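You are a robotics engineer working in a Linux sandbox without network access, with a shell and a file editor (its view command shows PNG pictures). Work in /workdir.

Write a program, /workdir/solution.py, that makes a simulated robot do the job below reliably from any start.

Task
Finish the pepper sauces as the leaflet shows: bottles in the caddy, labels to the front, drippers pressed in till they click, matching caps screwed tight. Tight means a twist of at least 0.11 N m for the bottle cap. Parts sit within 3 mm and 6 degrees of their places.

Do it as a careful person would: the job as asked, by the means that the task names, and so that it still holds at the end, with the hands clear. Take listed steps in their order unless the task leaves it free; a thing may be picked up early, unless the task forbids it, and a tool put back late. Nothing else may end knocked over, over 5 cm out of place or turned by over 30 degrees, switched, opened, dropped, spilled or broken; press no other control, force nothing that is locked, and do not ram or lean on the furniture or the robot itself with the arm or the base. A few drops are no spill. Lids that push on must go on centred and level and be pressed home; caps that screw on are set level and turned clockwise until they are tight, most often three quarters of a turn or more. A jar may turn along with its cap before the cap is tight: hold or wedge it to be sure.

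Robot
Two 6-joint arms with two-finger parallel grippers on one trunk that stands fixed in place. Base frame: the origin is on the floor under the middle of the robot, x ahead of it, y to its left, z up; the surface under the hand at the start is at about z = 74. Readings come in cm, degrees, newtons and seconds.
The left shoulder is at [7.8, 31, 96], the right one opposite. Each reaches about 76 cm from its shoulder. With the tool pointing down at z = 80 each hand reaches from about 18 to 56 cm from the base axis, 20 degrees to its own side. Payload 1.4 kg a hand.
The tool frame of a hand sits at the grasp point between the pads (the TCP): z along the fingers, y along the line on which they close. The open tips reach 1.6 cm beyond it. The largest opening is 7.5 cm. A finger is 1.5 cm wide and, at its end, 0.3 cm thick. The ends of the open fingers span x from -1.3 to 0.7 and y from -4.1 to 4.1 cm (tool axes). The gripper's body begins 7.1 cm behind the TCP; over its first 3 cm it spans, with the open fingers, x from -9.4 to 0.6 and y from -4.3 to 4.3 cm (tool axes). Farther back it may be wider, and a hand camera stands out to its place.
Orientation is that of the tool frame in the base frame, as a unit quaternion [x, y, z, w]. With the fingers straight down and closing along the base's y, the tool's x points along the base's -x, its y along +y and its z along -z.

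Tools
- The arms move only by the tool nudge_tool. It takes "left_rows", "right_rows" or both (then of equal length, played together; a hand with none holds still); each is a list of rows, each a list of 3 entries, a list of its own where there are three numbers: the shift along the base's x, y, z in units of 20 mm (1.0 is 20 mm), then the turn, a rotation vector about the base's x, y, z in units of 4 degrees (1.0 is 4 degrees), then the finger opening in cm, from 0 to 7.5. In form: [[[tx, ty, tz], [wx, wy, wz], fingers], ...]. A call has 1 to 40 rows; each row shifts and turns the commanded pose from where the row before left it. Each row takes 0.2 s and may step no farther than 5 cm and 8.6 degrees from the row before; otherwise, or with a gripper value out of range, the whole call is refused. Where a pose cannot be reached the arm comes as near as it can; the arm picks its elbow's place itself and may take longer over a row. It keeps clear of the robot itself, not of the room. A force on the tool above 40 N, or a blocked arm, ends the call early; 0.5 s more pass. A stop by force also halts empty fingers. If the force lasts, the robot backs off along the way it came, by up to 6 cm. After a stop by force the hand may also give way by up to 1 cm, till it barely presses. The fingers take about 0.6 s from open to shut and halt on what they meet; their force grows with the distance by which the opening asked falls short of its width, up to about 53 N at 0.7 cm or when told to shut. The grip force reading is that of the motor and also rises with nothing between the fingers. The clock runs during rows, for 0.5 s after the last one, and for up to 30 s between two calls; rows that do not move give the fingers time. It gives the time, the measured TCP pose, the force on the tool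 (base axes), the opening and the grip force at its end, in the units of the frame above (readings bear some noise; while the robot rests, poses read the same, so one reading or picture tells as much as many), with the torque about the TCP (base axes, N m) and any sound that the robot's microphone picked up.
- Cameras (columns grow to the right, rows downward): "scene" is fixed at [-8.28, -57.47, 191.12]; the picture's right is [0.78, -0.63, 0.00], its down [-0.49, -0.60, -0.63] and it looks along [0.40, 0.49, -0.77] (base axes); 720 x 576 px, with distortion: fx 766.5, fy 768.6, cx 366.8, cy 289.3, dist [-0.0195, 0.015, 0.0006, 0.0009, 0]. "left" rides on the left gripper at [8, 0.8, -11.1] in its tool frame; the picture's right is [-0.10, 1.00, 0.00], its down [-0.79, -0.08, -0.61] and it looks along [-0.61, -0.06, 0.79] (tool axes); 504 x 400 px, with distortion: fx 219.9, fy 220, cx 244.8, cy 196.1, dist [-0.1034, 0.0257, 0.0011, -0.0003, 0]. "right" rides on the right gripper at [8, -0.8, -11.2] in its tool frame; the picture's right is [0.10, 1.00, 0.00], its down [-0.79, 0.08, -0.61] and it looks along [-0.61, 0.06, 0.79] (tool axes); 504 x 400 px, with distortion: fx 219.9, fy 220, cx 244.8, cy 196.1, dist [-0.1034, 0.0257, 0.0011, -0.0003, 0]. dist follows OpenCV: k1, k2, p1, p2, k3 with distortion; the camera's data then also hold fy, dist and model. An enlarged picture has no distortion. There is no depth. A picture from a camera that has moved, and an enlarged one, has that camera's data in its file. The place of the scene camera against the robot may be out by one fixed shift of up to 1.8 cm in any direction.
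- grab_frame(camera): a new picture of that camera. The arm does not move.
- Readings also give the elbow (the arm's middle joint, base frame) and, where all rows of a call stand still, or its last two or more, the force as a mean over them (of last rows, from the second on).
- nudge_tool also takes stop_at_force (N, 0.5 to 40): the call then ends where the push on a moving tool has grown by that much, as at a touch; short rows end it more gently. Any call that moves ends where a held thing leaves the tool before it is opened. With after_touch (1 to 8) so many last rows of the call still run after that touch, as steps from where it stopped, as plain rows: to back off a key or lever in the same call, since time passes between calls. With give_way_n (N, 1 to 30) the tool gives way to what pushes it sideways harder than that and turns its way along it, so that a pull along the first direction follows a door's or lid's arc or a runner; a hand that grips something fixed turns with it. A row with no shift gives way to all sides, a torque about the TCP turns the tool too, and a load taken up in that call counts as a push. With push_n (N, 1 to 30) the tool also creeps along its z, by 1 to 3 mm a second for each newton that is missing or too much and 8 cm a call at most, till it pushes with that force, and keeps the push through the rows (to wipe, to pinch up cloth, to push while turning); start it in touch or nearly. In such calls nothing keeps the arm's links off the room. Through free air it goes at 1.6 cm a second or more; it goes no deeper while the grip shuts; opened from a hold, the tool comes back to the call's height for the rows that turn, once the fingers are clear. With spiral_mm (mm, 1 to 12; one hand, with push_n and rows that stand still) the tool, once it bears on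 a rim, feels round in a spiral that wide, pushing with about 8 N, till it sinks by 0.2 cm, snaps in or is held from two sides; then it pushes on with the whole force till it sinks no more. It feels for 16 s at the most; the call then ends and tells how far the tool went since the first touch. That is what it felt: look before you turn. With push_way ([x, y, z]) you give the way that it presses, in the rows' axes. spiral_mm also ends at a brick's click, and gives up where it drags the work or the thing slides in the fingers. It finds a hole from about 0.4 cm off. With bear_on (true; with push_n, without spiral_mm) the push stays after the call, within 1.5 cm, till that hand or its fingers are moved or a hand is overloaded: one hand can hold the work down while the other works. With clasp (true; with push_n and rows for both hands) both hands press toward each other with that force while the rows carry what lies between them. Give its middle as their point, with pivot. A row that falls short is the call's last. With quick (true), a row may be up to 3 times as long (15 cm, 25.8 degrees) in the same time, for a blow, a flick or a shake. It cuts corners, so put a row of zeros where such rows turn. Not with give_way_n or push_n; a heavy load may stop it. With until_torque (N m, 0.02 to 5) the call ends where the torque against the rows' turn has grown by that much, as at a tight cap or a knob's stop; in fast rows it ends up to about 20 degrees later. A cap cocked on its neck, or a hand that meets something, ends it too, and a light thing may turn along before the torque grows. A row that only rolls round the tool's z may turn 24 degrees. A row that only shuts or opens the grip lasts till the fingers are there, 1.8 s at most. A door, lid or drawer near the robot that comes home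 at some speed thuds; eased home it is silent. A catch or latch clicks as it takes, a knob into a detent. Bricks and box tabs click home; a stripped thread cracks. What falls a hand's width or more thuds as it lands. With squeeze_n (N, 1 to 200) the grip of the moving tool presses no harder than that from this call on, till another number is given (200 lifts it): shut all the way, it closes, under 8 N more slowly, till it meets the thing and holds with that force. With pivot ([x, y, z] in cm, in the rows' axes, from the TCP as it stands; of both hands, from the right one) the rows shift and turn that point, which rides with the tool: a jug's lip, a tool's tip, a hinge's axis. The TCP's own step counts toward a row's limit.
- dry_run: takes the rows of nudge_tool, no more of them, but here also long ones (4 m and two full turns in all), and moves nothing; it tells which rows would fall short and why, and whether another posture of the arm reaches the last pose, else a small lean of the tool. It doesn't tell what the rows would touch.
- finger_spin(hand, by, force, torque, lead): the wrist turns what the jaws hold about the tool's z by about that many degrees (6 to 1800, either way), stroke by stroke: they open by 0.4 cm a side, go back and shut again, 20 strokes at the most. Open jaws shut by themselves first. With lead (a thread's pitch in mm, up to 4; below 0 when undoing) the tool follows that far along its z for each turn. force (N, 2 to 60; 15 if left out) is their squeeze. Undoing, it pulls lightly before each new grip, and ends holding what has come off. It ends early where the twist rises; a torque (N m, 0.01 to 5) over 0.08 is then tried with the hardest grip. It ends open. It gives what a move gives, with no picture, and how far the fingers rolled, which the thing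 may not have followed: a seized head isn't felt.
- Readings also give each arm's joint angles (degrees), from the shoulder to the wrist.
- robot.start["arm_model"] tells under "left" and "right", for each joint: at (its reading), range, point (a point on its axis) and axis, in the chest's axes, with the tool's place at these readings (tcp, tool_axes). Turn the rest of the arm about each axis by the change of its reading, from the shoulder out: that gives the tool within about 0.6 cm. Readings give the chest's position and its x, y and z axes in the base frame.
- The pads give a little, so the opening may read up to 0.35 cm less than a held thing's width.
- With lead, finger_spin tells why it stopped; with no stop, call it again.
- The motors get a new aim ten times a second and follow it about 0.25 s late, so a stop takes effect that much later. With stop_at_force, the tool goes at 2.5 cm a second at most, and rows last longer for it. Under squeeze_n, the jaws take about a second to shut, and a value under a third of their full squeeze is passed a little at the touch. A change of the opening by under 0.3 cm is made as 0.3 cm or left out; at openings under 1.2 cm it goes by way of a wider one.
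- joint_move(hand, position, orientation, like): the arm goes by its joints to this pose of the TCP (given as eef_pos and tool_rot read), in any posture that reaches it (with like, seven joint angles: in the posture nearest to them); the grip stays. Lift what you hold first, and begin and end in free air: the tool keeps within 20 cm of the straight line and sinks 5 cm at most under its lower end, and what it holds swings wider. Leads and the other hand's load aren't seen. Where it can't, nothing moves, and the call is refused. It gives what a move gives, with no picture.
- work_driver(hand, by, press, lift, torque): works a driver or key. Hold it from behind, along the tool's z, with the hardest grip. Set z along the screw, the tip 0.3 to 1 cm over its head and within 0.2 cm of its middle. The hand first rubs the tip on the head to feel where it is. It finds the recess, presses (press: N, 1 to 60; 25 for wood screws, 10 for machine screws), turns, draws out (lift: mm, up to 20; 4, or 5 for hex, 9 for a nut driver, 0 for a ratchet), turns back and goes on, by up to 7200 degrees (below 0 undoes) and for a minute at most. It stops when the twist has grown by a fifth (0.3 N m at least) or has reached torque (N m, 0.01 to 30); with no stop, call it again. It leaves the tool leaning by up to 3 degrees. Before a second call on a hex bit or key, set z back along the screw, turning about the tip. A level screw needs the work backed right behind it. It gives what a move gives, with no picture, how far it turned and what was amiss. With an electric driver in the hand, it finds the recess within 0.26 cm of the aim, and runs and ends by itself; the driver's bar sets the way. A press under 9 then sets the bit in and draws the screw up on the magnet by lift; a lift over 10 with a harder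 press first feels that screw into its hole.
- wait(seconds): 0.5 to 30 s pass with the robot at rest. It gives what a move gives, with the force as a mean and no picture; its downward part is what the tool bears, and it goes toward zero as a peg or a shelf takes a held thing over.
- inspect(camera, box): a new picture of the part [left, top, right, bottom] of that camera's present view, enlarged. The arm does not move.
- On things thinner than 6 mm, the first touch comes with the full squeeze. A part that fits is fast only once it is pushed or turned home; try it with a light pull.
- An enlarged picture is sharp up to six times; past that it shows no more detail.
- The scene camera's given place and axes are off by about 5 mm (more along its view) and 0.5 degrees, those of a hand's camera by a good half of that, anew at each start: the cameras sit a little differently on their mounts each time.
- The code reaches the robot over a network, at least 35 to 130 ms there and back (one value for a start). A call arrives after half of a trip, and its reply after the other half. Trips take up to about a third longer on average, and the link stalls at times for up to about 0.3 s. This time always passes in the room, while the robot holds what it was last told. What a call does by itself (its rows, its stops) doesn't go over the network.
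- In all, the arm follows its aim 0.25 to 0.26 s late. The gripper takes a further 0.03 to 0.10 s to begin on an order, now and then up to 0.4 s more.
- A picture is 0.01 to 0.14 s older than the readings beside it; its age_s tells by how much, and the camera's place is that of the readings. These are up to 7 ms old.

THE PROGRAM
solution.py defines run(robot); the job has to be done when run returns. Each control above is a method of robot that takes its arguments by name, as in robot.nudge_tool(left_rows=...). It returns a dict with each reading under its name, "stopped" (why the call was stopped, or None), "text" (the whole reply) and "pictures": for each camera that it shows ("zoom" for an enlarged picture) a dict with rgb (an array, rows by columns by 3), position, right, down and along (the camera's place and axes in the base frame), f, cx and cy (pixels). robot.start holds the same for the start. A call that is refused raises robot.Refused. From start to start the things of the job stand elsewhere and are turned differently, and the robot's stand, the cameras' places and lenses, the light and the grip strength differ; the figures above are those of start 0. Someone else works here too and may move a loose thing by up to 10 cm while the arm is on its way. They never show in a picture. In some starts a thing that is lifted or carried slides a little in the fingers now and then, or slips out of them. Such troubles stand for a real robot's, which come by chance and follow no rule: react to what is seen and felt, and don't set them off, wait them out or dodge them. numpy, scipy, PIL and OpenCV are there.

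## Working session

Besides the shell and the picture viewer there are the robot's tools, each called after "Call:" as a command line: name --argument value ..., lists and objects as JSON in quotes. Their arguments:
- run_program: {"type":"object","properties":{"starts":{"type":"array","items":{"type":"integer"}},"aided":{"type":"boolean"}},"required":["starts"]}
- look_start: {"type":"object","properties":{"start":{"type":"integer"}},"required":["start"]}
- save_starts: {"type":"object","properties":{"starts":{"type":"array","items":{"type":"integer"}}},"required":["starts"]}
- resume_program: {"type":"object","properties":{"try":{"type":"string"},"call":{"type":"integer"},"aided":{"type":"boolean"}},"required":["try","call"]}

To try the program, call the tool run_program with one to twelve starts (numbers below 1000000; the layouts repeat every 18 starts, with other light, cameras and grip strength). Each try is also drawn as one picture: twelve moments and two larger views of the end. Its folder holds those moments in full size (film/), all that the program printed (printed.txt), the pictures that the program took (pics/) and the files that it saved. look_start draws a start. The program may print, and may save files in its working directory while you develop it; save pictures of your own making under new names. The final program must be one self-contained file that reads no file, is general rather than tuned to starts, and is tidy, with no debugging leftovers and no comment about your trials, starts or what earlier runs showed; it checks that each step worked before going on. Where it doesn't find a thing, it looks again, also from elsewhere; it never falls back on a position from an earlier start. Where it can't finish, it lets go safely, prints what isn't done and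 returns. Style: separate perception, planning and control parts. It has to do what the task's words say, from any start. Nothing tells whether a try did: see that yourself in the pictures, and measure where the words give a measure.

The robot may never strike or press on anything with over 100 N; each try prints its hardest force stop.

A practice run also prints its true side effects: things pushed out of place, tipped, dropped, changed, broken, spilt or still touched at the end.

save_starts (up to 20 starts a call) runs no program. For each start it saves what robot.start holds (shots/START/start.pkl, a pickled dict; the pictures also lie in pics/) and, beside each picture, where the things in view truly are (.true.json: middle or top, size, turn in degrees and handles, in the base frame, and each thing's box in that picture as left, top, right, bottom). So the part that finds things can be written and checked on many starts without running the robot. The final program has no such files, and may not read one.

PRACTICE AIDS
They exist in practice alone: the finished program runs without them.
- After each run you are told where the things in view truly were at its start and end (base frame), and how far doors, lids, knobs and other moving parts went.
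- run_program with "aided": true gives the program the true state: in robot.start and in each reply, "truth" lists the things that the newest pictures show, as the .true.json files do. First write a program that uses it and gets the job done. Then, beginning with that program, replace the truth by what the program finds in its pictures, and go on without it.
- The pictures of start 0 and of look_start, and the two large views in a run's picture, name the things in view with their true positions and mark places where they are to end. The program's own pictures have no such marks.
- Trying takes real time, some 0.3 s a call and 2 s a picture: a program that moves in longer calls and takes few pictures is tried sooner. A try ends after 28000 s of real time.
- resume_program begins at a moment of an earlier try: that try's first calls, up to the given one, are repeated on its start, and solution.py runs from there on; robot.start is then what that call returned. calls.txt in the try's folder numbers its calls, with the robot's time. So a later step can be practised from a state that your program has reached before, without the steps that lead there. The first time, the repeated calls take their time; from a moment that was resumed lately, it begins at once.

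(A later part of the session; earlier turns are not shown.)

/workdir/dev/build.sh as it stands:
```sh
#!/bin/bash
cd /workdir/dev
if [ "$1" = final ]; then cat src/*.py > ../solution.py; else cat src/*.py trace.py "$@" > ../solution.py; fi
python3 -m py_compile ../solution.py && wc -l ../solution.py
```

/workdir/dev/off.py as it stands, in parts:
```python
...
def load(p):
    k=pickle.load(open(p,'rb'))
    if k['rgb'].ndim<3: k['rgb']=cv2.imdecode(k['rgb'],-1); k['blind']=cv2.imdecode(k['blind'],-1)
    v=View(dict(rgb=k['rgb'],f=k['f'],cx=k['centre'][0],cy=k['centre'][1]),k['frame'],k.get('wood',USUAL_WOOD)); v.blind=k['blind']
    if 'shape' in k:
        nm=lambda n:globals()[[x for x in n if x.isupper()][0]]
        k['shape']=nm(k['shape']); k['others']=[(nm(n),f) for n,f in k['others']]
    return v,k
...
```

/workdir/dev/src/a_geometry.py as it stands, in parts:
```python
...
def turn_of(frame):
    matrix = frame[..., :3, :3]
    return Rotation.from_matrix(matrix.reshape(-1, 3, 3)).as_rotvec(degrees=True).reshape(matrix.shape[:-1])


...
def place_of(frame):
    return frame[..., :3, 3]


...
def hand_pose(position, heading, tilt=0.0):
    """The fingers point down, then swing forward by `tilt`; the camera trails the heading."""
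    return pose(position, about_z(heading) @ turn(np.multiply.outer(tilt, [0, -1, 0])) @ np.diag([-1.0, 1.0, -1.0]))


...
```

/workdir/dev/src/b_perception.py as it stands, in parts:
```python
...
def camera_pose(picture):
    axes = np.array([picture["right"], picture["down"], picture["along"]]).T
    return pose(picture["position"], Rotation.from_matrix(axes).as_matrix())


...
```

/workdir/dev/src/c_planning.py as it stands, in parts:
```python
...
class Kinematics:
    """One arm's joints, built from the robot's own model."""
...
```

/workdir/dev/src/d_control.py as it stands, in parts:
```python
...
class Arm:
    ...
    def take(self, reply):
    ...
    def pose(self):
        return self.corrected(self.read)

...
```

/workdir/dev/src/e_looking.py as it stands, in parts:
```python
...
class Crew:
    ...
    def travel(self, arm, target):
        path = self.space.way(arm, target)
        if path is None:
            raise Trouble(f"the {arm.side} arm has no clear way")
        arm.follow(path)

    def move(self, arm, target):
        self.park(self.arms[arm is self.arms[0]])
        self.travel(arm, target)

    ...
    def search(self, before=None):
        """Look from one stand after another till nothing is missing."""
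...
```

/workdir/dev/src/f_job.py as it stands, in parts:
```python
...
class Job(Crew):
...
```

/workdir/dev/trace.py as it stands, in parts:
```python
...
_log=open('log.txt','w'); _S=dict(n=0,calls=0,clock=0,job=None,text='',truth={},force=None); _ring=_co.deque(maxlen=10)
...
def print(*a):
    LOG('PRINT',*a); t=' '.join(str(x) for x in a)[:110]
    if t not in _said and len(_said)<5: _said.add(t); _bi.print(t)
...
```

```bash
cd /workdir; cat dev/lg.sh; grep -n "RECOVER\|PRINT" runs/033_start1{20,21,22,23,27,28}/log.txt | cut -c1-260 | awk '!s[substr($0,1,22) substr($0,40,60)]++' | head -50
```

```text
#!/bin/bash
# key lines of a run's log
grep -v " examine \| close \|read_faces\| travel \|^\[[0-9]* [0-9]*s\] visit\| roll \| lower \|calibrate.*False" $1/log.txt | cut -c1-${2:-170}
runs/033_start120/log.txt:238:[277 572] PRINT Starting over: a pose is out of the left arm's reach
runs/033_start120/log.txt:239:[277 572] RECOVER a pose is out of the left arm's reach ['attempt:2000', 'set_bottle:1884', 'insert:1856', '<genexpr>:1856', '_hover:2127', 'hover:1836', 'reach:1407', 'line:1358', 'run:1353']
runs/033_start120/log.txt:331:[415 889] PRINT Starting over: the yellow bottle does not go into its place
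runs/033_start120/log.txt:332:[415 889] RECOVER the yellow bottle does not go into its place ['attempt:2000', 'set_bottle:1884', 'insert:1864']
runs/033_start120/log.txt:402:[500 1068] PRINT Starting over: the yellow bottle does not go into its place
runs/033_start120/log.txt:403:[500 1068] RECOVER the yellow bottle does not go into its place ['attempt:2000', 'set_bottle:1884', 'insert:1864']
runs/033_start120/log.txt:700:[995 2120] PRINT Starting over: the caddy is not where it was
runs/033_start120/log.txt:701:[995 2120] RECOVER the caddy is not where it was ['attempt:2000', 'set_cap:1923', 'tighten:1951', 'centre:1939']
runs/033_start120/log.txt:820:[1322 2785] PRINT The pepper sauces are finished.
runs/033_start121/log.txt:372:[449 933] PRINT Starting over: the caddy is not where it was
runs/033_start121/log.txt:373:[449 933] RECOVER the caddy is not where it was ['attempt:2000', 'set_cap:1923', 'tighten:1951', 'centre:1939']
runs/033_start121/log.txt:408:[514 1037] PRINT Starting over: the caddy is not where it was
runs/033_start121/log.txt:409:[514 1037] RECOVER the caddy is not where it was ['attempt:2000', 'set_cap:1923', 'tighten:1951', 'centre:1939']
runs/033_start121/log.txt:591:[1017 2094] PRINT Starting over: the caddy is not where it was
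runs/033_start121/log.txt:592:[1017 2094] RECOVER the caddy is not where it was ['attempt:2000', 'set_cap:1923', 'tighten:1951', 'centre:1939']
runs/033_start121/log.txt:609:[1049 2140] PRINT Starting over: the caddy is not where it was
runs/033_start121/log.txt:610:[1049 2140] RECOVER the caddy is not where it was ['attempt:2000', 'set_cap:1923', 'tighten:1951', 'centre:1939']
runs/033_start121/log.txt:640:[1151 2345] PRINT Starting over: the caddy is not where it was
runs/033_start121/log.txt:641:[1151 2345] RECOVER the caddy is not where it was ['attempt:2000', 'set_cap:1923', 'tighten:1951', 'centre:1939']
runs/033_start121/log.txt:668:[1204 2434] PRINT The pepper sauces are finished.
runs/033_start122/log.txt:220:[211 433] PRINT Starting over: the right arm was stopped: stopped in row 9 (right hand): the held thing left the tool; the commanded pose is now the measured one
runs/033_start122/log.txt:221:[211 433] RECOVER the right arm was stopped: stopped in row 9 (right hand): the held thing left the tool; the commanded pose is now the measured one ['attempt:2000', 'set_dripper:1904', 'insert:1850', 'move:1502', 'travel:1498', '
runs/033_start122/log.txt:281:[284 508] PRINT Starting over: not found: dripper
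runs/033_start122/log.txt:282:[284 508] RECOVER not found: dripper ['attempt:2000', 'search:1578']
runs/033_start122/log.txt:773:[872 1036] PRINT Starting over: not found: dripper
runs/033_start122/log.txt:774:[872 1036] RECOVER not found: dripper ['attempt:2000', 'search:1578']
runs/033_start122/log.txt:898:[1021 1165] PRINT Starting over: not found: dripper
runs/033_start122/log.txt:899:[1021 1165] RECOVER not found: dripper ['attempt:2000', 'search:1578']
runs/033_start122/log.txt:960:[1095 1228] PRINT Starting over: not found: dripper
runs/033_start122/log.txt:961:[1095 1228] RECOVER not found: dripper ['attempt:2000', 'search:1578']
runs/033_start122/log.txt:1020:[1167 1291] PRINT Starting over: not found: dripper
runs/033_start122/log.txt:1021:[1167 1291] RECOVER not found: dripper ['attempt:2000', 'search:1578']
runs/033_start122/log.txt:1081:[1240 1355] PRINT Starting over: not found: dripper
runs/033_start122/log.txt:1082:[1240 1355] RECOVER not found: dripper ['attempt:2000', 'search:1578']
runs/033_start122/log.txt:1143:[1314 1430] PRINT Starting over: not found: dripper
runs/033_start122/log.txt:1144:[1314 1430] RECOVER not found: dripper ['attempt:2000', 'search:1578']
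runs/033_start122/log.txt:1208:[1391 1504] PRINT Starting over: not found: dripper
runs/033_start122/log.txt:1209:[1391 1504] RECOVER not found: dripper ['attempt:2000', 'search:1578']
runs/033_start122/log.txt:1268:[1463 1572] PRINT Starting over: not found: dripper
runs/033_start122/log.txt:1269:[1463 1572] RECOVER not found: dripper ['attempt:2000', 'search:1578']
runs/033_start122/log.txt:1330:[1537 1638] PRINT Starting over: not found: dripper
runs/033_start122/log.txt:1331:[1537 1638] RECOVER not found: dripper ['attempt:2000', 'search:1578']
runs/033_start122/log.txt:1391:[1611 1713] PRINT Starting over: not found: dripper
runs/033_start122/log.txt:1392:[1611 1713] RECOVER not found: dripper ['attempt:2000', 'search:1578']
runs/033_start122/log.txt:1454:[1686 1779] PRINT Starting over: not found: dripper
runs/033_start122/log.txt:1455:[1686 1779] RECOVER not found: dripper ['attempt:2000', 'search:1578']
runs/033_start122/log.txt:1519:[1763 1840] PRINT Starting over: not found: dripper
runs/033_start122/log.txt:1520:[1763 1840] RECOVER not found: dripper ['attempt:2000', 'search:1578']
runs/033_start122/log.txt:1579:[1835 1897] PRINT Starting over: not found: dripper
runs/033_start122/log.txt:1580:[1835 1897] RECOVER not found: dripper ['attempt:2000', 'search:1578']
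```

```bash
cd /workdir; awk -F'[][ ]' '$2>=85' runs/033_start127/log.txt | cut -c1-200 | head -150
```

```text
[85 173]     travel l [38.6 17.1 83.4] h-1 t15 miss [ 0.22 -0.11  0.1 ]
[86 174]   v40 close yellow bottle held True sh 0.89 n 184 moved [ 0.02 -0.03 -0.03] turn [-0.2 -0.2 -0.2] tilt 0.6 local [ 1.83 -0.01  6.67]
[91 185]     grip (6.6,) -> 6.60 at [38.6 17.3 81. ] h-1 t15
[92 187] read_front yellow bottle
[92 188]     grasp 0.3 left [38.5 17.2 80.9] h0 t25
[92 188] pick left yellow bottle 
[93 189]     travel l [34.7 17.2 89.1] h0 t25 miss [-0.08  0.17 -0.2 ]
[94 189]   v41 examine l yellow bottle r3.0 sc 0.96 sh 0.92 n 170 at [38.8  17.12 73.95] moved [ 0.28 -0.06 -0.16] yaw -1.0 tilt 0.3 err [-0.5 -1.4  0.6 -0.   0.5  0.6]
[94 189]     read_faces [ 1.  0. -2. -7.]
[97 194]   v42 examine l yellow bottle r0.6 sc 1.00 sh 0.88 n 223 at [38.64 17.26 74.05] moved [-0.12  0.1   0.08] yaw -0.4 tilt 0.3 err [-0.5 -1.4  0.8 -0.1  0.5  0.6]
[97 194]     read_faces [ 1.  0. -2. -8.]
[100 197]   v43 examine l yellow bottle r0.6 sc 1.00 sh 0.86 n 214 at [38.63 17.28 74.06] moved [-0.06  0.01  0.04] yaw -0.6 tilt 0.3 err [-0.4 -1.5  0.9 -0.1  0.5  0.6]
[100 197]     read_faces [ 1.  0. -2. -9.]
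[105 204]     grip (0, 30) -> 3.98 at [38.8 17.3 80.9] h1 t25
[107 208]   v44 close yellow bottle held True sh 0.93 n 156 moved [-0.05 -0.04  0.02] turn [-0.   0.2  0.5] tilt 1.5 local [ 3.03 -0.01  6.15]
[107 208] insert left caddy  
[108 215]     travel l [43.9 -5.6 87.2] h-79 t25 miss [-0.25  0.02  0.13]
[109 218]   v45 examine l caddy r3.0 sc 0.99 sh 0.92 n 229 at [43.15 -5.69 74.32] moved [-0.64 -0.18  0.24] yaw 99.2 tilt 0.8 err [-0.4 -1.5  0.9 -0.   0.5  0.6]
[109 218]     read_faces [0. 8.]
[113 225]   v46 close yellow bottle held True sh 0.91 n 149 moved [-0.07  0.21 -0.01] turn [-0.1  0.2  0.3] tilt 1.5 local [ 3.06 -0.05  6.11]
[114 227]   v47 examine l caddy r0.6 sc 1.00 sh 0.97 n 240 at [43.45 -5.53 74.26] moved [0.18 0.1  0.05] yaw 99.6 tilt 1.1 err [-0.3 -1.5  0.8  0.1  0.5  0.5]
[114 227]     read_faces [0. 8.]
[114 227]     HOVER yellow bottle h1.60 False calls 5 at entry [-0.07 -0.34] z 1.29 tilt 1.6
[120 240]   v48 close yellow bottle held True sh 0.83 n 142 moved [-0.11  0.49  0.01] turn [0.9 0.3 0.9] tilt 2.4 local [ 3.32 -0.07  5.94]
[121 242]   v49 examine l caddy r0.6 sc 1.00 sh 0.98 n 236 at [43.48 -5.44 74.28] moved [0.09 0.05 0.12] yaw 99.9 tilt 0.7 err [-0.2 -1.4  0.6  0.   0.5  0.4]
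[121 242]     read_faces [0. 8.]
[121 242]     HOVER yellow bottle h1.00 False calls 7 at entry [-0.47 -0.09] z 0.76 tilt 2.5
[124 248]   v50 close yellow bottle held True sh 0.92 n 150 moved [ 0.02 -0.12 -0.06] turn [-1.  -0.3 -0.4] tilt 1.4 local [ 3.06 -0.05  6.09]
[125 249]   v51 examine l caddy r0.6 sc 1.00 sh 0.98 n 245 at [43.46 -5.42 74.11] moved [ 0.   -0.   -0.06] yaw 100.2 tilt 0.7 err [-0.1 -1.3  0.5  0.   0.5  0.3]
[125 249]     read_faces [0. 8.]
[125 249]     HOVER yellow bottle h0.60 False calls 4 at entry [0.16 0.02] z 0.80 tilt 1.4
[128 257]   v52 close yellow bottle held True sh 0.85 n 145 moved [-0.1   0.49 -0.01] turn [1.5 0.3 0.4] tilt 2.7 local [ 3.37 -0.07  5.93]
[129 259]   v53 examine l caddy r0.6 sc 1.00 sh 0.99 n 237 at [43.47 -5.42 74.07] moved [ 0.02 -0.03  0.  ] yaw 100.2 tilt 0.5 err [ 0.  -1.2  0.4  0.   0.4  0.2]
[129 259]     read_faces [0. 8.]
[129 259]     HOVER yellow bottle h0.60 False calls 4 at entry [-0.48 -0.08] z 0.80 tilt 2.8
[132 265]   v54 close yellow bottle held True sh 0.89 n 146 moved [ 0.02 -0.17 -0.09] turn [-1.2 -0.3 -0.5] tilt 1.3 local [ 3.06 -0.05  6.1 ]
[133 266]   v55 examine l caddy r0.6 sc 1.00 sh 0.96 n 244 at [43.44 -5.43 74.04] moved [-0.02 -0.04 -0.01] yaw 100.2 tilt 0.5 err [ 0.1 -1.2  0.3  0.   0.4  0.2]
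[133 266]     read_faces [0. 8.]
[133 266]     HOVER yellow bottle h0.60 False calls 4 at entry [0.2  0.06] z 0.82 tilt 1.3
[139 279]     SINK yellow bottle want 1.92 got 2.01 calls 6 F [-1.3  0.2 -1.7]
[141 281]   v56 close yellow bottle held True sh 0.92 n 126 moved [-0.01  0.32 -0.02] turn [ 0.6 -0.1 -0.4] tilt 3.0 local [3.19 0.   6.03]
[142 283]   v57 examine l caddy r0.6 sc 1.00 sh 0.96 n 272 at [43.45 -5.36 74.01] moved [ 0.01  0.04 -0.01] yaw 100.3 tilt 0.2 err [ 0.1 -1.1  0.3  0.   0.4  0.2]
[142 283]     read_faces [0. 8.]
[142 283]     ENTERED yellow bottle True [-0.05  0.06  1.87] tilt 3.0
[144 290]   v58 close yellow bottle held True sh 0.91 n 106 moved [-0.05  0.34 -0.  ] turn [0.4 0.1 0. ] tilt 0.5 local [3.34 0.01 5.92]
[146 296]     grip (5.4,) -> 5.37 at [43.5 -5.8 81.8] h-79 t26
[148 299]   v59 examine l caddy r0.6 sc 1.00 sh 0.97 n 260 at [43.48 -5.43 74.01] moved [ 0.03 -0.07  0.  ] yaw 100.3 tilt 0.6 err [ 0.2 -1.1  0.2  0.   0.4  0.2]
[148 299]     read_faces [0. 8.]
[148 299] check_seated yellow bottle left
[149 300]   v60 close yellow bottle  True sh 0.83 n 151 moved [-0.04 -0.26 -0.18] turn [-0.4  0.3  0.5] tilt 0.5 local [-0.25  0.09  0.82]
[149 300] set_bottle red
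[149 300] read_front red bottle
[149 300] visit red bottle  
[150 302]     travel l [48.4 14.5 94.5] h-52 t15 miss [-0.21  0.12 -0.98]
[151 303]   v61 examine l red bottle r3.0 sc 0.94 sh 0.88 n 165 at [50.52 11.95 73.36] moved [-0.26  0.49 -0.77] yaw 1.0 tilt 0.4 err [ 0.3 -1.   0.2  0.   0.4  0.2]
[151 303]     read_faces [ 0.  0. -1. -2.]
[151 303] visit red bottle  
[152 307]     travel l [44.7  7.3 92.4] h38 t30 miss [ 0.05  0.44 -0.35]
[153 308]   v62 examine l red bottle r3.0 sc 1.00 sh 0.90 n 155 at [51.18 12.57 73.96] moved [0.57 0.7  0.44] yaw 0.4 tilt 0.6 err [ 0.2 -1.2  0.2  0.   0.4  0.3]
[153 308]     read_faces [ 1.  0. -1. -3.]
[153 308]     grasp 1.6 left [51.  12.5 80.7] h0 t35
[153 308] pick left red bottle 
[154 310]     travel l [45.9 12.4 88.1] h0 t35 miss [-0.02 -0.26  0.21]
[155 311]   v63 examine l red bottle r3.0 sc 1.00 sh 0.93 n 165 at [51.17 12.16 73.7 ] moved [ 0.12 -0.31 -0.24] yaw 0.9 tilt 0.7 err [ 0.  -1.2  0.4 -0.   0.4  0.3]
[155 311]     read_faces [ 1.  0. -1. -4.]
[157 316]   v64 examine l red bottle r0.6 sc 1.00 sh 0.82 n 197 at [50.94 12.2  73.94] moved [-0.3   0.04  0.11] yaw -0.2 tilt 1.8 err [ 0.1 -1.3  0.3 -0.   0.4  0.4]
[157 316]     read_faces [ 1.  0. -1. -5.]
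[159 319]   v65 examine l red bottle r0.6 sc 0.97 sh 0.83 n 191 at [51.   12.17 73.91] moved [-0.16 -0.   -0.05] yaw 1.4 tilt 0.6 err [ 0.2 -1.7  0.2 -0.   0.4  0.5]
[159 319]     read_faces [ 1.  0. -1. -6.]
[161 324]     grip (0, 30) -> 4.00 at [51.2 12.2 80.8] h2 t35
[163 328]   v66 close red bottle held True sh 0.90 n 145 moved [-0.09  0.03  0.01] turn [0.  0.6 0.2] tilt 3.3 local [4.05 0.05 5.45]
[163 328] insert left caddy  
[164 339]     travel l [ 44.8 -12.9  87.1] h-80 t35 miss [-0.11 -0.05 -0.51]
[165 341]   v67 examine l caddy r3.0 sc 0.99 sh 0.97 n 356 at [43.34 -5.98 74.17] moved [-0.13 -0.6   0.17] yaw 100.1 tilt 1.5 err [ 0.2 -1.9  0.1 -0.   0.4  0.5]
[165 341]     read_faces [0. 8.]
[168 348]   v68 close red bottle held True sh 0.94 n 128 moved [-0.07  0.16 -0.05] turn [-0.4  0.2 -0.3] tilt 1.0 local [4.03 0.01 5.45]
[169 350]   v69 examine l caddy r0.6 sc 0.93 sh 0.95 n 295 at [43.42 -5.74 74.21] moved [0.08 0.11 0.08] yaw 100.3 tilt 0.7 err [ 0.4 -1.8  0.   0.   0.5  0.4]
[169 350]     read_faces [0. 8.]
[169 350]     HOVER red bottle h1.60 True calls 4 at entry [0.   0.02] z 1.66 tilt 1.0
[177 365]   v70 close red bottle held True sh 0.90 n 118 moved [-0.16  0.45 -0.03] turn [-0.3  0.3  0.1] tilt 1.5 local [ 4.25 -0.06  5.25]
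[178 366]   v71 examine l caddy r0.6 sc 0.97 sh 0.96 n 342 at [43.49 -5.68 74.08] moved [ 0.09  0.04 -0.08] yaw 100.3 tilt 1.5 err [ 0.4 -1.8 -0.  -0.   0.4  0.4]
[178 366]     read_faces [0. 8.]
[178 366]     HOVER red bottle h1.00 False calls 9 at entry [-0.38 -0.12] z 1.26 tilt 1.4
[183 374]   v72 close red bottle held True sh 0.97 n 110 moved [-0.03  0.15 -0.04] turn [ 0.2 -0.1  0.2] tilt 0.4 local [ 4.27 -0.05  5.25]
[184 376]   v73 examine l caddy r0.6 sc 0.50 sh 0.99 n 288 at [43.32 -5.72 74.49] moved [-0.14 -0.12  0.43] yaw 100.9 tilt 0.8 err [ 0.6 -1.6 -0.1 -0.   0.4  0.3]
[184 376]     read_faces [0. 8.]
[184 376]     HOVER red bottle h0.60 False calls 6 at entry [-0.2   0.24] z 0.08 tilt 0.5
[192 393]   v74 close red bottle held True sh 0.96 n 110 moved [-0.04  0.13 -0.02] turn [-0.2  0.   0. ] tilt 1.0 local [ 4.25 -0.06  5.26]
[193 394]   v75 examine l caddy r0.6 sc 0.50 sh 0.99 n 245 at [43.4 -5.7 74. ] moved [ 0.07  0.05 -0.29] yaw 100.6 tilt 0.6 err [ 0.5 -1.8 -0.1  0.   0.4  0.2]
[193 394]     read_faces [0. 8.]
[193 394]     HOVER red bottle h0.60 False calls 9 at entry [-0.17 -0.15] z 0.89 tilt 0.9
[198 405]   v76 close red bottle held True sh 0.98 n 100 moved [-0.02  0.16 -0.08] turn [-0.1  0.  -0.1] tilt 0.8 local [ 4.24 -0.07  5.26]
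[199 406]   v77 examine l caddy r0.6 sc 0.50 sh 0.98 n 245 at [43.45 -5.74 74.17] moved [ 0.04 -0.05  0.16] yaw 100.7 tilt 0.7 err [ 0.5 -1.8 -0.1 -0.   0.4  0.2]
[199 406]     read_faces [0. 8.]
[199 406]     HOVER red bottle h0.60 False calls 6 at entry [-0.2  -0.04] z 0.10 tilt 0.8
[208 426]     SINK red bottle want 1.20 got 0.68 calls 9 F [-4.2  3.5  7.9]
[210 429]   v78 close red bottle held True sh 0.96 n 100 moved [-0.02  0.24 -0.05] turn [ 0.5 -0.   0.2] tilt 0.9 local [ 4.27 -0.05  5.25]
[211 431]   v79 examine l caddy r0.6 sc 0.50 sh 0.98 n 240 at [43.44 -5.71 74.  ] moved [-0.03  0.01 -0.16] yaw 100.6 tilt 1.1 err [ 0.5 -1.8 -0.1 -0.   0.4  0.2]
[211 431]     read_faces [0. 8.]
[211 431]     ENTERED red bottle False [ 0.33 -0.09  3.27] tilt 0.9
[223 456]   v80 close red bottle held True sh 0.98 n 114 moved [-0.03  0.16 -0.07] turn [-0.1  0.  -0.1] tilt 1.4 local [ 4.24 -0.06  5.26]
[224 458]   v81 examine l caddy r0.6 sc 0.50 sh 0.98 n 321 at [43.46 -5.7  74.08] moved [-0.01 -0.02  0.08] yaw 100.8 tilt 0.6 err [ 0.5 -1.8 -0.1 -0.   0.4  0.2]
[224 458]     read_faces [0. 8.]
[224 458]     HOVER red bottle h0.60 False calls 12 at entry [-0.14 -0.02] z 0.67 tilt 1.3
[234 479]     settle missed [-0.01 -0.03  0.15  0.96 -1.06 -2.17]
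[235 480]   v82 close red bottle held True sh 0.97 n 105 moved [-0.    0.15 -0.05] turn [-0.  0. -0.] tilt 1.5 local [ 4.25 -0.06  5.25]
[236 481]   v83 examine l caddy r0.6 sc 0.50 sh 1.00 n 316 at [43.55 -5.73 73.77] moved [ 0.08 -0.06 -0.27] yaw 100.4 tilt 1.4 err [ 0.6 -1.7 -0.1 -0.   0.4  0.1]
[236 481]     read_faces [0. 8.]
[236 481]     HOVER red bottle h0.60 False calls 12 at entry [-0.2   0.01] z 0.63 tilt 1.3
[239 488]   v84 close red bottle held True sh 0.98 n 111 moved [-0.05  0.17 -0.07] turn [ 0.1  0.1 -0.1] tilt 0.9 local [ 4.25 -0.06  5.26]
[240 490]   v85 examine l caddy r0.6 sc 0.50 sh 0.99 n 246 at [43.43 -5.64 74.09] moved [-0.09  0.01  0.22] yaw 100.7 tilt 0.2 err [ 0.8 -1.5 -0.1 -0.   0.4  0.2]
[240 490]     read_faces [0. 8.]
[240 490]     HOVER red bottle h0.60 True calls 4 at entry [-0.06  0.08] z 0.29 tilt 0.9
[244 499]     SINK red bottle want 1.39 got 1.36 calls 4 F [-0.7  0.2 -0.7]
[246 503]   v86 close red bottle held True sh 0.98 n 80 moved [-0.04  0.14 -0.06] turn [ 0.   0.  -0.2] tilt 1.4 local [ 4.21 -0.07  5.28]
[247 504]   v87 examine l caddy r0.6 sc 0.50 sh 0.97 n 241 at [43.55 -5.8  73.96] moved [ 0.1  -0.16 -0.13] yaw 100.8 tilt 0.0 err [ 0.8 -1.5 -0.1 -0.   0.4  0.2]
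[247 504]     read_faces [0. 8.]
[247 504]     ENTERED red bottle True [-0.21  0.43  2.09] tilt 1.4
[249 513]   v88 close red bottle held True sh 0.65 n 11 moved [-0.15  3.02  2.02] turn [31.8  6.4 -0.3] tilt 31.9 local [5.32 0.35 1.95]
[249 513] PRINT Starting over: the red bottle sticks in its pocket
[249 513] RECOVER the red bottle sticks in its pocket ['attempt:2000', 'set_bottle:1888']
[254 527] set_bottle red
[254 531] put_down left 
[255 541]     travel l [35.5 14.1 84. ] h-28 t15 miss [-0.51  2.21 -0.75]
[256 546]     reply stopped in row 8 (left hand): the force on the tool changed by as much [] force [-0.1 -0.9  2.2] width 3.98
[258 550]     reply  ['heard: thud, thud'] force [-1.1 -2.2  0.4] width 6.56
[258 550]     grip (6.6,) -> 6.56 at [35.6 10.7 85. ] h-31 t20
[259 554] read_front red bottle
[259 554] visit red bottle  
[259 554] Traceback (most recent call last):
```

View /workdir/runs/033_start127/film.png

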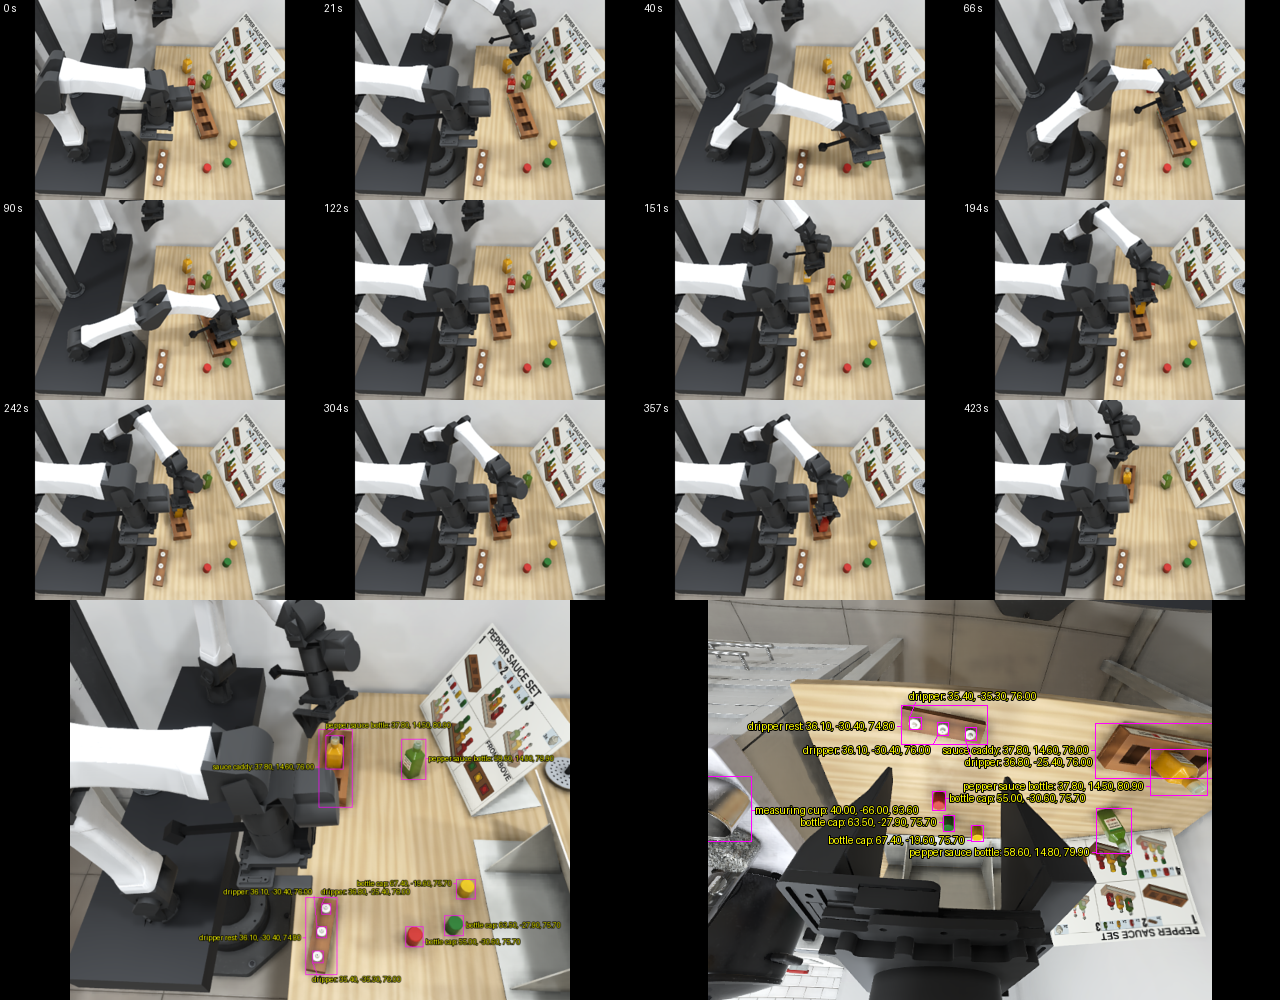

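```bash
cd /workdir/dev; cat off.py | head -40; cat > /tmp/a.py <<'EOF'
exec(open('/workdir/dev/off.py').read())
import glob,os
for n in sorted(map(int,os.listdir('/workdir/shots')))[:12]:
    st=pickle.load(open('/workdir/shots/%d/start.pkl'%n,'rb'))
    chest = pose(st["chest position"], np.array(st["chest axes"]).T)
    for side in ('left','right'):
        k=Kinematics(st['arm_model'][side],chest)
        R=pose(st[side+'_eef_pos'],Rotation.from_quat(st[side+'_tool_rot']).as_matrix())
        C=camera_pose(st['pictures'][side])
        print(n,side,'model-read',place_of(k.tool-R).round(3),turn_of(k.tool@inv(R)).round(2),'mount(model)',place_of(inv(k.tool)@C).round(3),'mount(read)',place_of(inv(R)@C).round(3), st['chest position'])
print(st['arm_model']['left']['tcp'],st['arm_model']['left']['tool_axes'],st['pictures']['left']['position'],st['pictures']['left']['right'])
EOF
python3 /tmp/a.py
```

```text
import glob,pickle,sys,re
exec(''.join(open(f).read() for f in sorted(glob.glob('/workdir/dev/src/*.py'))))
from PIL import Image
np.set_printoptions(precision=2,suppress=True,linewidth=200)
def load(p):
    k=pickle.load(open(p,'rb'))
    if k['rgb'].ndim<3: k['rgb']=cv2.imdecode(k['rgb'],-1); k['blind']=cv2.imdecode(k['blind'],-1)
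    v=View(dict(rgb=k['rgb'],f=k['f'],cx=k['centre'][0],cy=k['centre'][1]),k['frame'],k.get('wood',USUAL_WOOD)); v.blind=k['blind']
    if 'shape' in k:
        nm=lambda n:globals()[[x for x in n if x.isupper()][0]]
        k['shape']=nm(k['shape']); k['others']=[(nm(n),f) for n,f in k['others']]
    return v,k
def draw(view,shape,frame,others=()):
    im=view.rgb.copy()
    for p in view.project(apply(frame,visible_edges(view,shape,frame,others)[0])): cv2.circle(im,(int(round(p[0])),int(round(p[1]))),0,(0,255,255),-1)
    return im
0 left model-read [ 0.01 -0.01 -0.01] [-0.    0.04  0.01] mount(model) [  8.05   0.7  -11.12] mount(read) [  8.03   0.7  -11.11] [0.01, 0.01, 96.0]
0 right model-read [-0.    0.01  0.02] [ 0.04 -0.04  0.02] mount(model) [  8.    -0.72 -11.2 ] mount(read) [  8.01  -0.72 -11.21] [0.01, 0.01, 96.0]
1 left model-read [-0.   -0.02  0.02] [ 0.02 -0.01  0.08] mount(model) [  7.92   0.74 -11.1 ] mount(read) [  7.92   0.71 -11.12] [-0.0, -0.0, 96.02]
1 right model-read [0.01 0.   0.03] [ 0.09  0.02 -0.01] mount(model) [  8.04  -0.78 -11.18] mount(read) [  8.03  -0.79 -11.21] [-0.0, -0.0, 96.02]
2 left model-read [-0.01  0.01 -0.02] [-0.03 -0.03  0.04] mount(model) [  8.     0.68 -11.13] mount(read) [  8.01   0.7  -11.1 ] [0.0, 0.01, 95.98]
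2 right model-read [-0.01  0.03 -0.02] [ 0.04 -0.04  0.05] mount(model) [  7.99  -0.72 -11.18] mount(read) [  8.01  -0.7  -11.16] [0.0, 0.01, 95.98]
3 left model-read [ 0.    0.   -0.01] [-0.04 -0.   -0.05] mount(model) [  7.97   0.69 -11.12] mount(read) [  7.97   0.71 -11.11] [0.01, -0.01, 96.0]
3 right model-read [ 0.02 -0.01 -0.01] [0.06 0.06 0.01] mount(model) [  8.03  -0.69 -11.2 ] mount(read) [  8.    -0.72 -11.2 ] [0.01, -0.01, 96.0]
4 left model-read [ 0.03 -0.01  0.02] [-0.02 -0.01  0.09] mount(model) [  8.05   0.69 -11.09] mount(read) [  8.03   0.68 -11.11] [0.01, -0.0, 96.01]
4 right model-read [ 0.02 -0.01  0.01] [ 0.06 -0.01 -0.03] mount(model) [  7.98  -0.74 -11.18] mount(read) [  7.96  -0.76 -11.19] [0.01, -0.0, 96.01]
5 left model-read [-0.01  0.    0.  ] [-0.04  0.06  0.08] mount(model) [  8.05   0.7  -11.13] mount(read) [  8.05   0.7  -11.13] [-0.01, 0.01, 96.0]
5 right model-read [-0.03  0.01  0.01] [-0.07  0.01 -0.07] mount(model) [  7.96  -0.76 -11.19] mount(read) [  7.99  -0.73 -11.2 ] [-0.01, 0.01, 96.0]
6 left model-read [-0.02 -0.01  0.02] [-0.03 -0.01 -0.03] mount(model) [  8.06   0.84 -11.09] mount(read) [  8.08   0.85 -11.11] [0.0, -0.01, 96.01]
6 right model-read [-0.01 -0.01  0.02] [-0.03  0.03 -0.07] mount(model) [  7.98  -0.8  -11.17] mount(read) [  7.98  -0.8  -11.19] [0.0, -0.01, 96.01]
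7 left model-read [ 0.01  0.01 -0.  ] [-0.05 -0.04 -0.02] mount(model) [  8.09   0.86 -11.13] mount(read) [  8.09   0.87 -11.12] [0.02, 0.01, 95.99]
7 right model-read [ 0.04  0.01 -0.02] [ 0.02  0.02 -0.03] mount(model) [  7.99  -0.83 -11.19] mount(read) [  7.95  -0.81 -11.17] [0.02, 0.01, 95.99]
8 left model-read [ 0.03 -0.01 -0.01] [-0.04 -0.08  0.07] mount(model) [  8.06   0.86 -11.14] mount(read) [  8.05   0.85 -11.12] [0.02, -0.02, 95.99]
8 right model-read [-0.01 -0.02  0.  ] [ 0.01 -0.04 -0.01] mount(model) [  8.02  -0.82 -11.18] mount(read) [  8.04  -0.84 -11.17] [0.02, -0.02, 95.99]
9 left model-read [-0.    0.02  0.  ] [ 0.05  0.01 -0.03] mount(model) [  8.09   0.82 -11.14] mount(read) [  8.09   0.83 -11.14] [-0.0, 0.02, 96.0]
9 right model-read [-0.02  0.02  0.02] [-0.01 -0.02 -0.02] mount(model) [  7.94  -0.85 -11.2 ] mount(read) [  7.96  -0.82 -11.21] [-0.0, 0.02, 96.0]
10 left model-read [-0.   -0.01 -0.  ] [ 0.04 -0.03 -0.  ] mount(model) [  7.96   0.69 -11.13] mount(read) [  7.96   0.68 -11.13] [-0.01, -0.01, 95.99]
10 right model-read [ 0.   -0.04 -0.01] [-0.07  0.01 -0.03] mount(model) [  8.01  -0.72 -11.22] mount(read) [  8.01  -0.74 -11.21] [-0.01, -0.01, 95.99]
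11 left model-read [0.01 0.   0.02] [ 0.06 -0.07  0.03] mount(model) [  8.08   0.89 -11.1 ] mount(read) [  8.08   0.88 -11.11] [0.01, 0.0, 96.02]
11 right model-read [0.01 0.02 0.02] [ 0.06 -0.03  0.03] mount(model) [  7.96  -0.83 -11.19] mount(read) [  7.95  -0.82 -11.21] [0.01, 0.0, 96.02]
[30.22, 39.38, 0.52] [[-0.9998, -0.0108, 0.0168], [-0.0107, 0.9999, 0.007], [-0.0168, 0.0069, -0.9998]] [ 22.34  40.1  107.78] [0.09 1.   0.01]
```

```bash
cd /workdir; for s in 120 121 123 124 125 126 128 130 131; do echo == $s; grep "close .* held" runs/033_start$s/log.txt | python3 -c "
import sys,re,numpy as np
rows={}
for l in sys.stdin:
    m=re.search(r'close (.*) held (\w+) sh ([\d.]+) n (\d+) moved \[(.*?)\]',l)
    rows.setdefault(m[1].split()[-1],[]).append([float(x) for x in m[5].split()])
for k,v in rows.items(): v=np.array(v); print(k,len(v),'median',np.median(v,0),'mad',np.median(abs(v-np.median(v,0)),0).round(2))
"; grep -c "HOVER.*True" runs/033_start$s/log.txt; grep -c "HOVER.*False" runs/033_start$s/log.txt; grep "ENTERED.*False" runs/033_start$s/log.txt; done
```

```text
== 120
bottle 69 median [ 0.06 -0.05 -0.03] mad [0.05 0.08 0.03]
dripper 16 median [ 0.    0.   -0.01] mad [0.02 0.01 0.02]
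cap 15 median [0.01 0.   0.01] mad [0.01 0.   0.01]
23
43
[250 509]     ENTERED yellow bottle False [-0.27  1.42  3.  ] tilt 0.5
[332 714]     ENTERED yellow bottle False [ 0.12 -0.2   2.98] tilt 1.8
[349 750]     ENTERED yellow bottle False [ 0.11 -0.19  2.97] tilt 1.6
[376 808]     ENTERED yellow bottle False [0.01 0.18 3.02] tilt 0.9
[414 886]     ENTERED yellow bottle False [0.12 0.2  3.03] tilt 1.3
[440 942]     ENTERED yellow bottle False [ 0.15 -0.09  3.  ] tilt 1.6
[460 984]     ENTERED yellow bottle False [ 0.14 -0.27  3.03] tilt 2.5
[477 1022]     ENTERED yellow bottle False [ 0.14 -0.22  3.02] tilt 3.1
[499 1065]     ENTERED yellow bottle False [ 0.18 -0.26  2.98] tilt 2.4
[529 1128]     ENTERED yellow bottle False [ 0.12 -0.29  2.95] tilt 1.7
[551 1168]     ENTERED yellow bottle False [ 0.22 -0.85  2.99] tilt 1.2
== 121
bottle 22 median [-0.105  0.145 -0.01 ] mad [0.04 0.09 0.02]
dripper 16 median [0. 0. 0.] mad [0. 0. 0.]
cap 16 median [0.015 0.    0.   ] mad [0.02 0.01 0.01]
13
20
== 123
bottle 19 median [-0.05  0.04  0.01] mad [0.05 0.04 0.03]
dripper 15 median [0. 0. 0.] mad [0.01 0.01 0.02]
cap 15 median [0. 0. 0.] mad [0.01 0.   0.01]
16
12
== 124
bottle 20 median [-0.05   0.005  0.01 ] mad [0.04 0.02 0.04]
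dripper 15 median [0. 0. 0.] mad [0.01 0.01 0.01]
cap 16 median [0.005 0.    0.   ] mad [0.02 0.02 0.  ]
16
12
== 125
bottle 20 median [ 0.015 -0.05   0.02 ] mad [0.08 0.04 0.04]
dripper 15 median [0. 0. 0.] mad [0.   0.01 0.01]
cap 16 median [0. 0. 0.] mad [0.02 0.02 0.01]
17
11
== 126
bottle 19 median [-0.01  0.    0.  ] mad [0.01 0.07 0.03]
dripper 17 median [0. 0. 0.] mad [0.   0.01 0.01]
cap 16 median [0. 0. 0.] mad [0.01 0.   0.  ]
16
15
== 128
bottle 18 median [-0.08 -0.01  0.02] mad [0.03 0.05 0.02]
dripper 16 median [0. 0. 0.] mad [0.01 0.   0.01]
cap 19 median [0. 0. 0.] mad [0.01 0.02 0.  ]
14
17
[900 1820]     ENTERED yellow cap False [0.72 0.47 1.2 ] tilt 11.1
[915 1858]     ENTERED yellow cap False [0.48 0.28 2.04] tilt 1.6
[927 1888]     ENTERED yellow cap False [-0.24 -0.18  3.81] tilt 0.8
[939 1915]     ENTERED yellow cap False [0.02 0.06 3.95] tilt 0.2
[950 1942]     ENTERED yellow cap False [-0.12  0.    3.98] tilt 0.2
[961 1968]     ENTERED yellow cap False [-0.07  0.04  4.05] tilt 0.2
[973 1995]     ENTERED yellow cap False [-0.06  0.01  3.9 ] tilt 0.3
[1025 2132]     ENTERED yellow cap False [-0.22 -0.2   3.78] tilt 0.6
[1037 2162]     ENTERED yellow cap False [-0.13  0.08  3.93] tilt 0.4
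[1048 2187]     ENTERED yellow cap False [0.05 0.13 4.13] tilt 0.3
[1060 2214]     ENTERED yellow cap False [-0.19 -0.03  4.01] tilt 0.3
[1072 2244]     ENTERED yellow cap False [-0.17 -0.06  3.87] tilt 0.3
[1083 2271]     ENTERED yellow cap False [-0.18 -0.14  3.87] tilt 0.7
== 130
bottle 18 median [ 0.055  0.13  -0.005] mad [0.06 0.07 0.04]
dripper 16 median [ 0.     0.    -0.005] mad [0.01 0.01 0.02]
cap 15 median [0. 0. 0.] mad [0.01 0.01 0.01]
13
15
== 131
bottle 22 median [-0.04   0.015  0.03 ] mad [0.05 0.06 0.03]
dripper 17 median [0. 0. 0.] mad [0.01 0.01 0.01]
cap 15 median [0.01 0.   0.  ] mad [0.02 0.01 0.  ]
16
16
[394 870]     ENTERED dripper False [-0.15  0.06  0.68] tilt 2.1
```

```bash
cd /workdir/runs/033_start127; ls | head -30; ls pics | wc -l; ls pics | tail -4; cat pics/$(ls pics | grep json | grep -v true | tail -1); sed -n 245,250p calls.txt | cut -c1-600
```

```text
calls.txt
film
film.png
k0021.pkl
k0022.pkl
k0023.pkl
k0024.pkl
k0025.pkl
k0026.pkl
k0027.pkl
k0028.pkl
k0029.pkl
k0030.pkl
k0070.pkl
k0071.pkl
k0072.pkl
k0073.pkl
k0074.pkl
k0075.pkl
k0076.pkl
k0077.pkl
k0078.pkl
k0079.pkl
k0080.pkl
k0081.pkl
k0082.pkl
k0083.pkl
k0084.pkl
k0085.pkl
k0086.pkl
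192
285_zoom.json
285_zoom.png
287_zoom.json
287_zoom.png
{"position": [43.41, -1.12, 86.27], "right": [0.9939, 0.1088, 0.0207], "down": [0.014, -0.3085, 0.9512], "along": [0.1099, -0.945, -0.3081], "f": 325.5, "cx": 261.8, "cy": 239.7, "age_s": 0.095}245 391.4 s nudge_tool
246 391.6 s inspect
247 391.8 s inspect
248 396.6 s nudge_tool
249 396.6 s inspect
250 399.1 s nudge_tool
```

```bash
cd /workdir/dev; cat > exp_mount.py <<'EOF'
def run(robot):
    j=Job(robot); out=[]
    for a in j.arms: j.travel(a,a.parking)
    for a in j.arms:
        for h,t,p in ((0,6,(30,20,100)),(-80,10,(40,0,98)),(-80,35,(42,-5,96)),(60,10,(35,15,98)),(0,40,(45,20,98))):
            j.move(a,hand_pose(np.multiply(p,[1,a.outward,1]),h*a.outward,t)); R=a.read
            for k in range(2):
                r=robot.inspect(camera=a.side,box=[0,0,100,100]); C=camera_pose(r['pictures']['zoom'])
                M=inv(R)@C
                _bi.print(a.side,h,t,place_of(M).round(3),turn_of(M@inv(a.given_mount)).round(2),'base',place_of(C-R@a.given_mount).round(2),file=_log)
                if k==0:
                    w=robot.wait(seconds=1); a.take(w); _bi.print('  creep',place_of(a.read-R),file=_log); R=a.read
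    _bi.print(list(r.keys()),r['text'][:300]); _log.flush()
EOF
./build.sh exp_mount.py
```

```text
2174 ../solution.py
```

Call:
run_program --starts '[127,121]' --aided true

```text
start 127: the program crashed; ended at 9 s after 6 calls; force stops 0; side effects: none; picture: runs/034_start127/film.png
truly, at the start (base frame, cm): sauce caddy middle [54.8, -4.7, 76.0], turned -77.0 degrees; pepper sauce bottle middle [58.6, 14.8, 79.9], turned -61.0 degrees; pepper sauce bottle middle [48.7, 25.9, 79.9], turned 36.0 degrees; pepper sauce bottle middle [50.2, 11.6, 79.9], turned 0.0 degrees; dripper middle [36.8, -25.4, 76.0], turned -98.0 degrees; bottle cap middle [63.5, -27.9, 75.7], turned -71.0 degrees; dripper middle [36.1, -30.4, 76.0], turned -98.0 degrees; bottle cap middle [67.4, -19.6, 75.7], turned -108.0 degrees; dripper middle [35.4, -35.3, 76.0], turned -98.0 degrees; bottle cap middle [55.0, -30.6, 75.7], turned 28.0 degrees; dripper rest middle [36.1, -30.4, 74.8], turned -98.0 degrees
truly, at the end (base frame, cm): sauce caddy middle [54.8, -4.7, 76.0], turned -77.0 degrees; pepper sauce bottle middle [58.6, 14.8, 79.9], turned -61.0 degrees; pepper sauce bottle middle [48.7, 25.9, 79.9], turned 36.0 degrees; pepper sauce bottle middle [50.2, 11.6, 79.9], turned 0.0 degrees; dripper middle [36.8, -25.4, 76.0], turned -98.0 degrees; bottle cap middle [63.5, -27.9, 75.7], turned -71.0 degrees; dripper middle [36.1, -30.4, 76.0], turned -98.0 degrees; bottle cap middle [67.4, -19.6, 75.7], turned -108.0 degrees; dripper middle [35.4, -35.3, 76.0], turned -98.0 degrees; bottle cap middle [55.0, -30.6, 75.7], turned 28.0 degrees; dripper rest middle [36.1, -30.4, 74.8], turned -98.0 degrees; measuring cup middle [40.0, -66.0, 93.6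], turned -90.0 degrees
Traceback (most recent call last):
  File "solution.py", line 2167, in run
    j.move(a,hand_pose(np.multiply(p,[1,a.outward,1]),h*a.outward,t)); R=a.read
    ~~~~~~^^^^^^^^^^^^^^^^^^^^^^^^^^^^^^^^^^^^^^^^^^^^^^^^^^^^^^^^^^^
  File "solution.py", line 1502, in move
    self.travel(arm, target)
    ~~~~~~~~~~~^^^^^^^^^^^^^
  File "solution.py", line 2104, in g
    r=f(self,*a,**k); s=show(self,r,*a,**k)
  File "solution.py", line 1497, in travel
    raise Trouble(f"the {arm.side} arm has no clear way")
<run_path>.Trouble: the left arm has no clear way

start 121: the program crashed; ended at 11 s after 6 calls; force stops 0; side effects: none; picture: runs/034_start121/film.png
truly, at the start (base frame, cm): sauce caddy middle [39.3, 2.7, 76.0], turned -105.0 degrees; pepper sauce bottle middle [45.4, 22.7, 79.9], turned -55.0 degrees; pepper sauce bottle middle [45.4, 29.8, 79.9], turned 30.0 degrees; pepper sauce bottle middle [31.8, 22.5, 79.9], turned -76.0 degrees; dripper middle [34.8, -20.4, 76.0], turned -99.0 degrees; bottle cap middle [43.6, -32.8, 75.7], turned -32.0 degrees; dripper middle [34.1, -25.3, 76.0], turned -99.0 degrees; bottle cap middle [56.2, -9.0, 75.7], turned -93.0 degrees; dripper middle [33.3, -30.3, 76.0], turned -99.0 degrees; bottle cap middle [50.6, -16.8, 75.7], turned -156.0 degrees; dripper rest middle [34.1, -25.3, 74.8], turned -99.0 degrees; measuring cup middle [30.0, -56.0, 93.6], turned -90.0 degrees; rice jar middle [41.5, -58.0, 99.2], turned -80.0 degrees; lid middle [41.5, -58.0, 107.7], turned -80.0 degrees
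truly, at the end (base frame, cm): sauce caddy middle [39.3, 2.7, 76.0], turned -105.0 degrees; pepper sauce bottle middle [45.4, 22.7, 79.9], turned -55.0 degrees; pepper sauce bottle middle [45.4, 29.8, 79.9], turned 30.0 degrees; pepper sauce bottle middle [31.8, 22.5, 79.9], turned -76.0 degrees; dripper middle [34.8, -20.4, 76.0], turned -99.0 degrees; bottle cap middle [43.6, -32.8, 75.7], turned -32.0 degrees; dripper middle [34.1, -25.3, 76.0], turned -99.0 degrees; bottle cap middle [56.2, -9.0, 75.7], turned -93.0 degrees; dripper middle [33.3, -30.3, 76.0], turned -99.0 degrees; bottle cap middle [50.6, -16.8, 75.7], turned -156.0 degrees; measuring cup middle [30.0, -56.0, 93.6], turned -90.0 degrees; dripper rest middle [34.1, -25.3, 74.8], turned -99.0 degrees; rice jar middle [41.5, -58.0, 99.2], turned -80.0 degrees; lid middle [41.5, -58.0, 107.7], turned -80.0 degrees; leaflet middle [65.9, 31.7, 87.3], turned -98.0 degrees; rice cooker heat dial middle [52.3, -65.0, 96.2], turned to 210.0 degrees (shut 210.0, open 0.0)
truly, parts that move: rice cooker heat dial turns from 210 (shut) to 0 (open) degrees: 210 at the start, 210 to 210 on the way, 210 at the end
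Traceback (most recent call last):
  File "solution.py", line 2167, in run
    j.move(a,hand_pose(np.multiply(p,[1,a.outward,1]),h*a.outward,t)); R=a.read
    ~~~~~~^^^^^^^^^^^^^^^^^^^^^^^^^^^^^^^^^^^^^^^^^^^^^^^^^^^^^^^^^^^
  File "solution.py", line 1502, in move
    self.travel(arm, target)
    ~~~~~~~~~~~^^^^^^^^^^^^^
  File "solution.py", line 2104, in g
    r=f(self,*a,**k); s=show(self,r,*a,**k)
  File "solution.py", line 1497, in travel
    raise Trouble(f"the {arm.side} arm has no clear way")
<run_path>.Trouble: the left arm has no clear way
```

```bash
cd /workdir; cat runs/034_start127/log.txt | grep -v travel; cat runs/034_start121/log.txt | grep -v "travel\|creep"
```

```text
left 0 6 [  7.95   0.88 -11.12] [ 0.   -0.02 -0.06] base [-0.01  0.02  0.01]
  creep [ 0.02 -0.01  0.01]
left 0 6 [  7.93   0.88 -11.14] [ 0.01  0.06 -0.05] base [-0.    0.02  0.02]
left 0 6 [  7.99   0.9  -11.13] [-0.05  0.04  0.03] base [-0.01  0.01  0.01]
left 0 6 [  8.01   0.91 -11.12] [-0.05  0.02  0.04] base [-0.02  0.01 -0.  ]
```

```bash
cd /workdir/dev; sed -i 's/for h,t,p in (.*/for h,t,p in ((0,6,(30,20,100)),(-40,10,(30,12,97)),(-80,10,(30,8,96)),(-80,35,(36,-5,95)),(60,10,(30,20,97)),(0,40,(42,20,98))):/; s/            j.move(a,hand_pose(\(.*\))); R=a.read/            try: j.move(a,hand_pose(\1))\n            except Trouble: continue\n            R=a.read/' exp_mount.py; cat exp_mount.py; ./build.sh exp_mount.py
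```

```text
def run(robot):
    j=Job(robot); out=[]
    for a in j.arms: j.travel(a,a.parking)
    for a in j.arms:
        for h,t,p in ((0,6,(30,20,100)),(-40,10,(30,12,97)),(-80,10,(30,8,96)),(-80,35,(36,-5,95)),(60,10,(30,20,97)),(0,40,(42,20,98))):
            try: j.move(a,hand_pose(np.multiply(p,[1,a.outward,1]),h*a.outward,t))
            except Trouble: continue
            R=a.read
            for k in range(2):
                r=robot.inspect(camera=a.side,box=[0,0,100,100]); C=camera_pose(r['pictures']['zoom'])
                M=inv(R)@C
                _bi.print(a.side,h,t,place_of(M).round(3),turn_of(M@inv(a.given_mount)).round(2),'base',place_of(C-R@a.given_mount).round(2),file=_log)
                if k==0:
                    w=robot.wait(seconds=1); a.take(w); _bi.print('  creep',place_of(a.read-R),file=_log); R=a.read
    _bi.print(list(r.keys()),r['text'][:300]); _log.flush()
2176 ../solution.py
```

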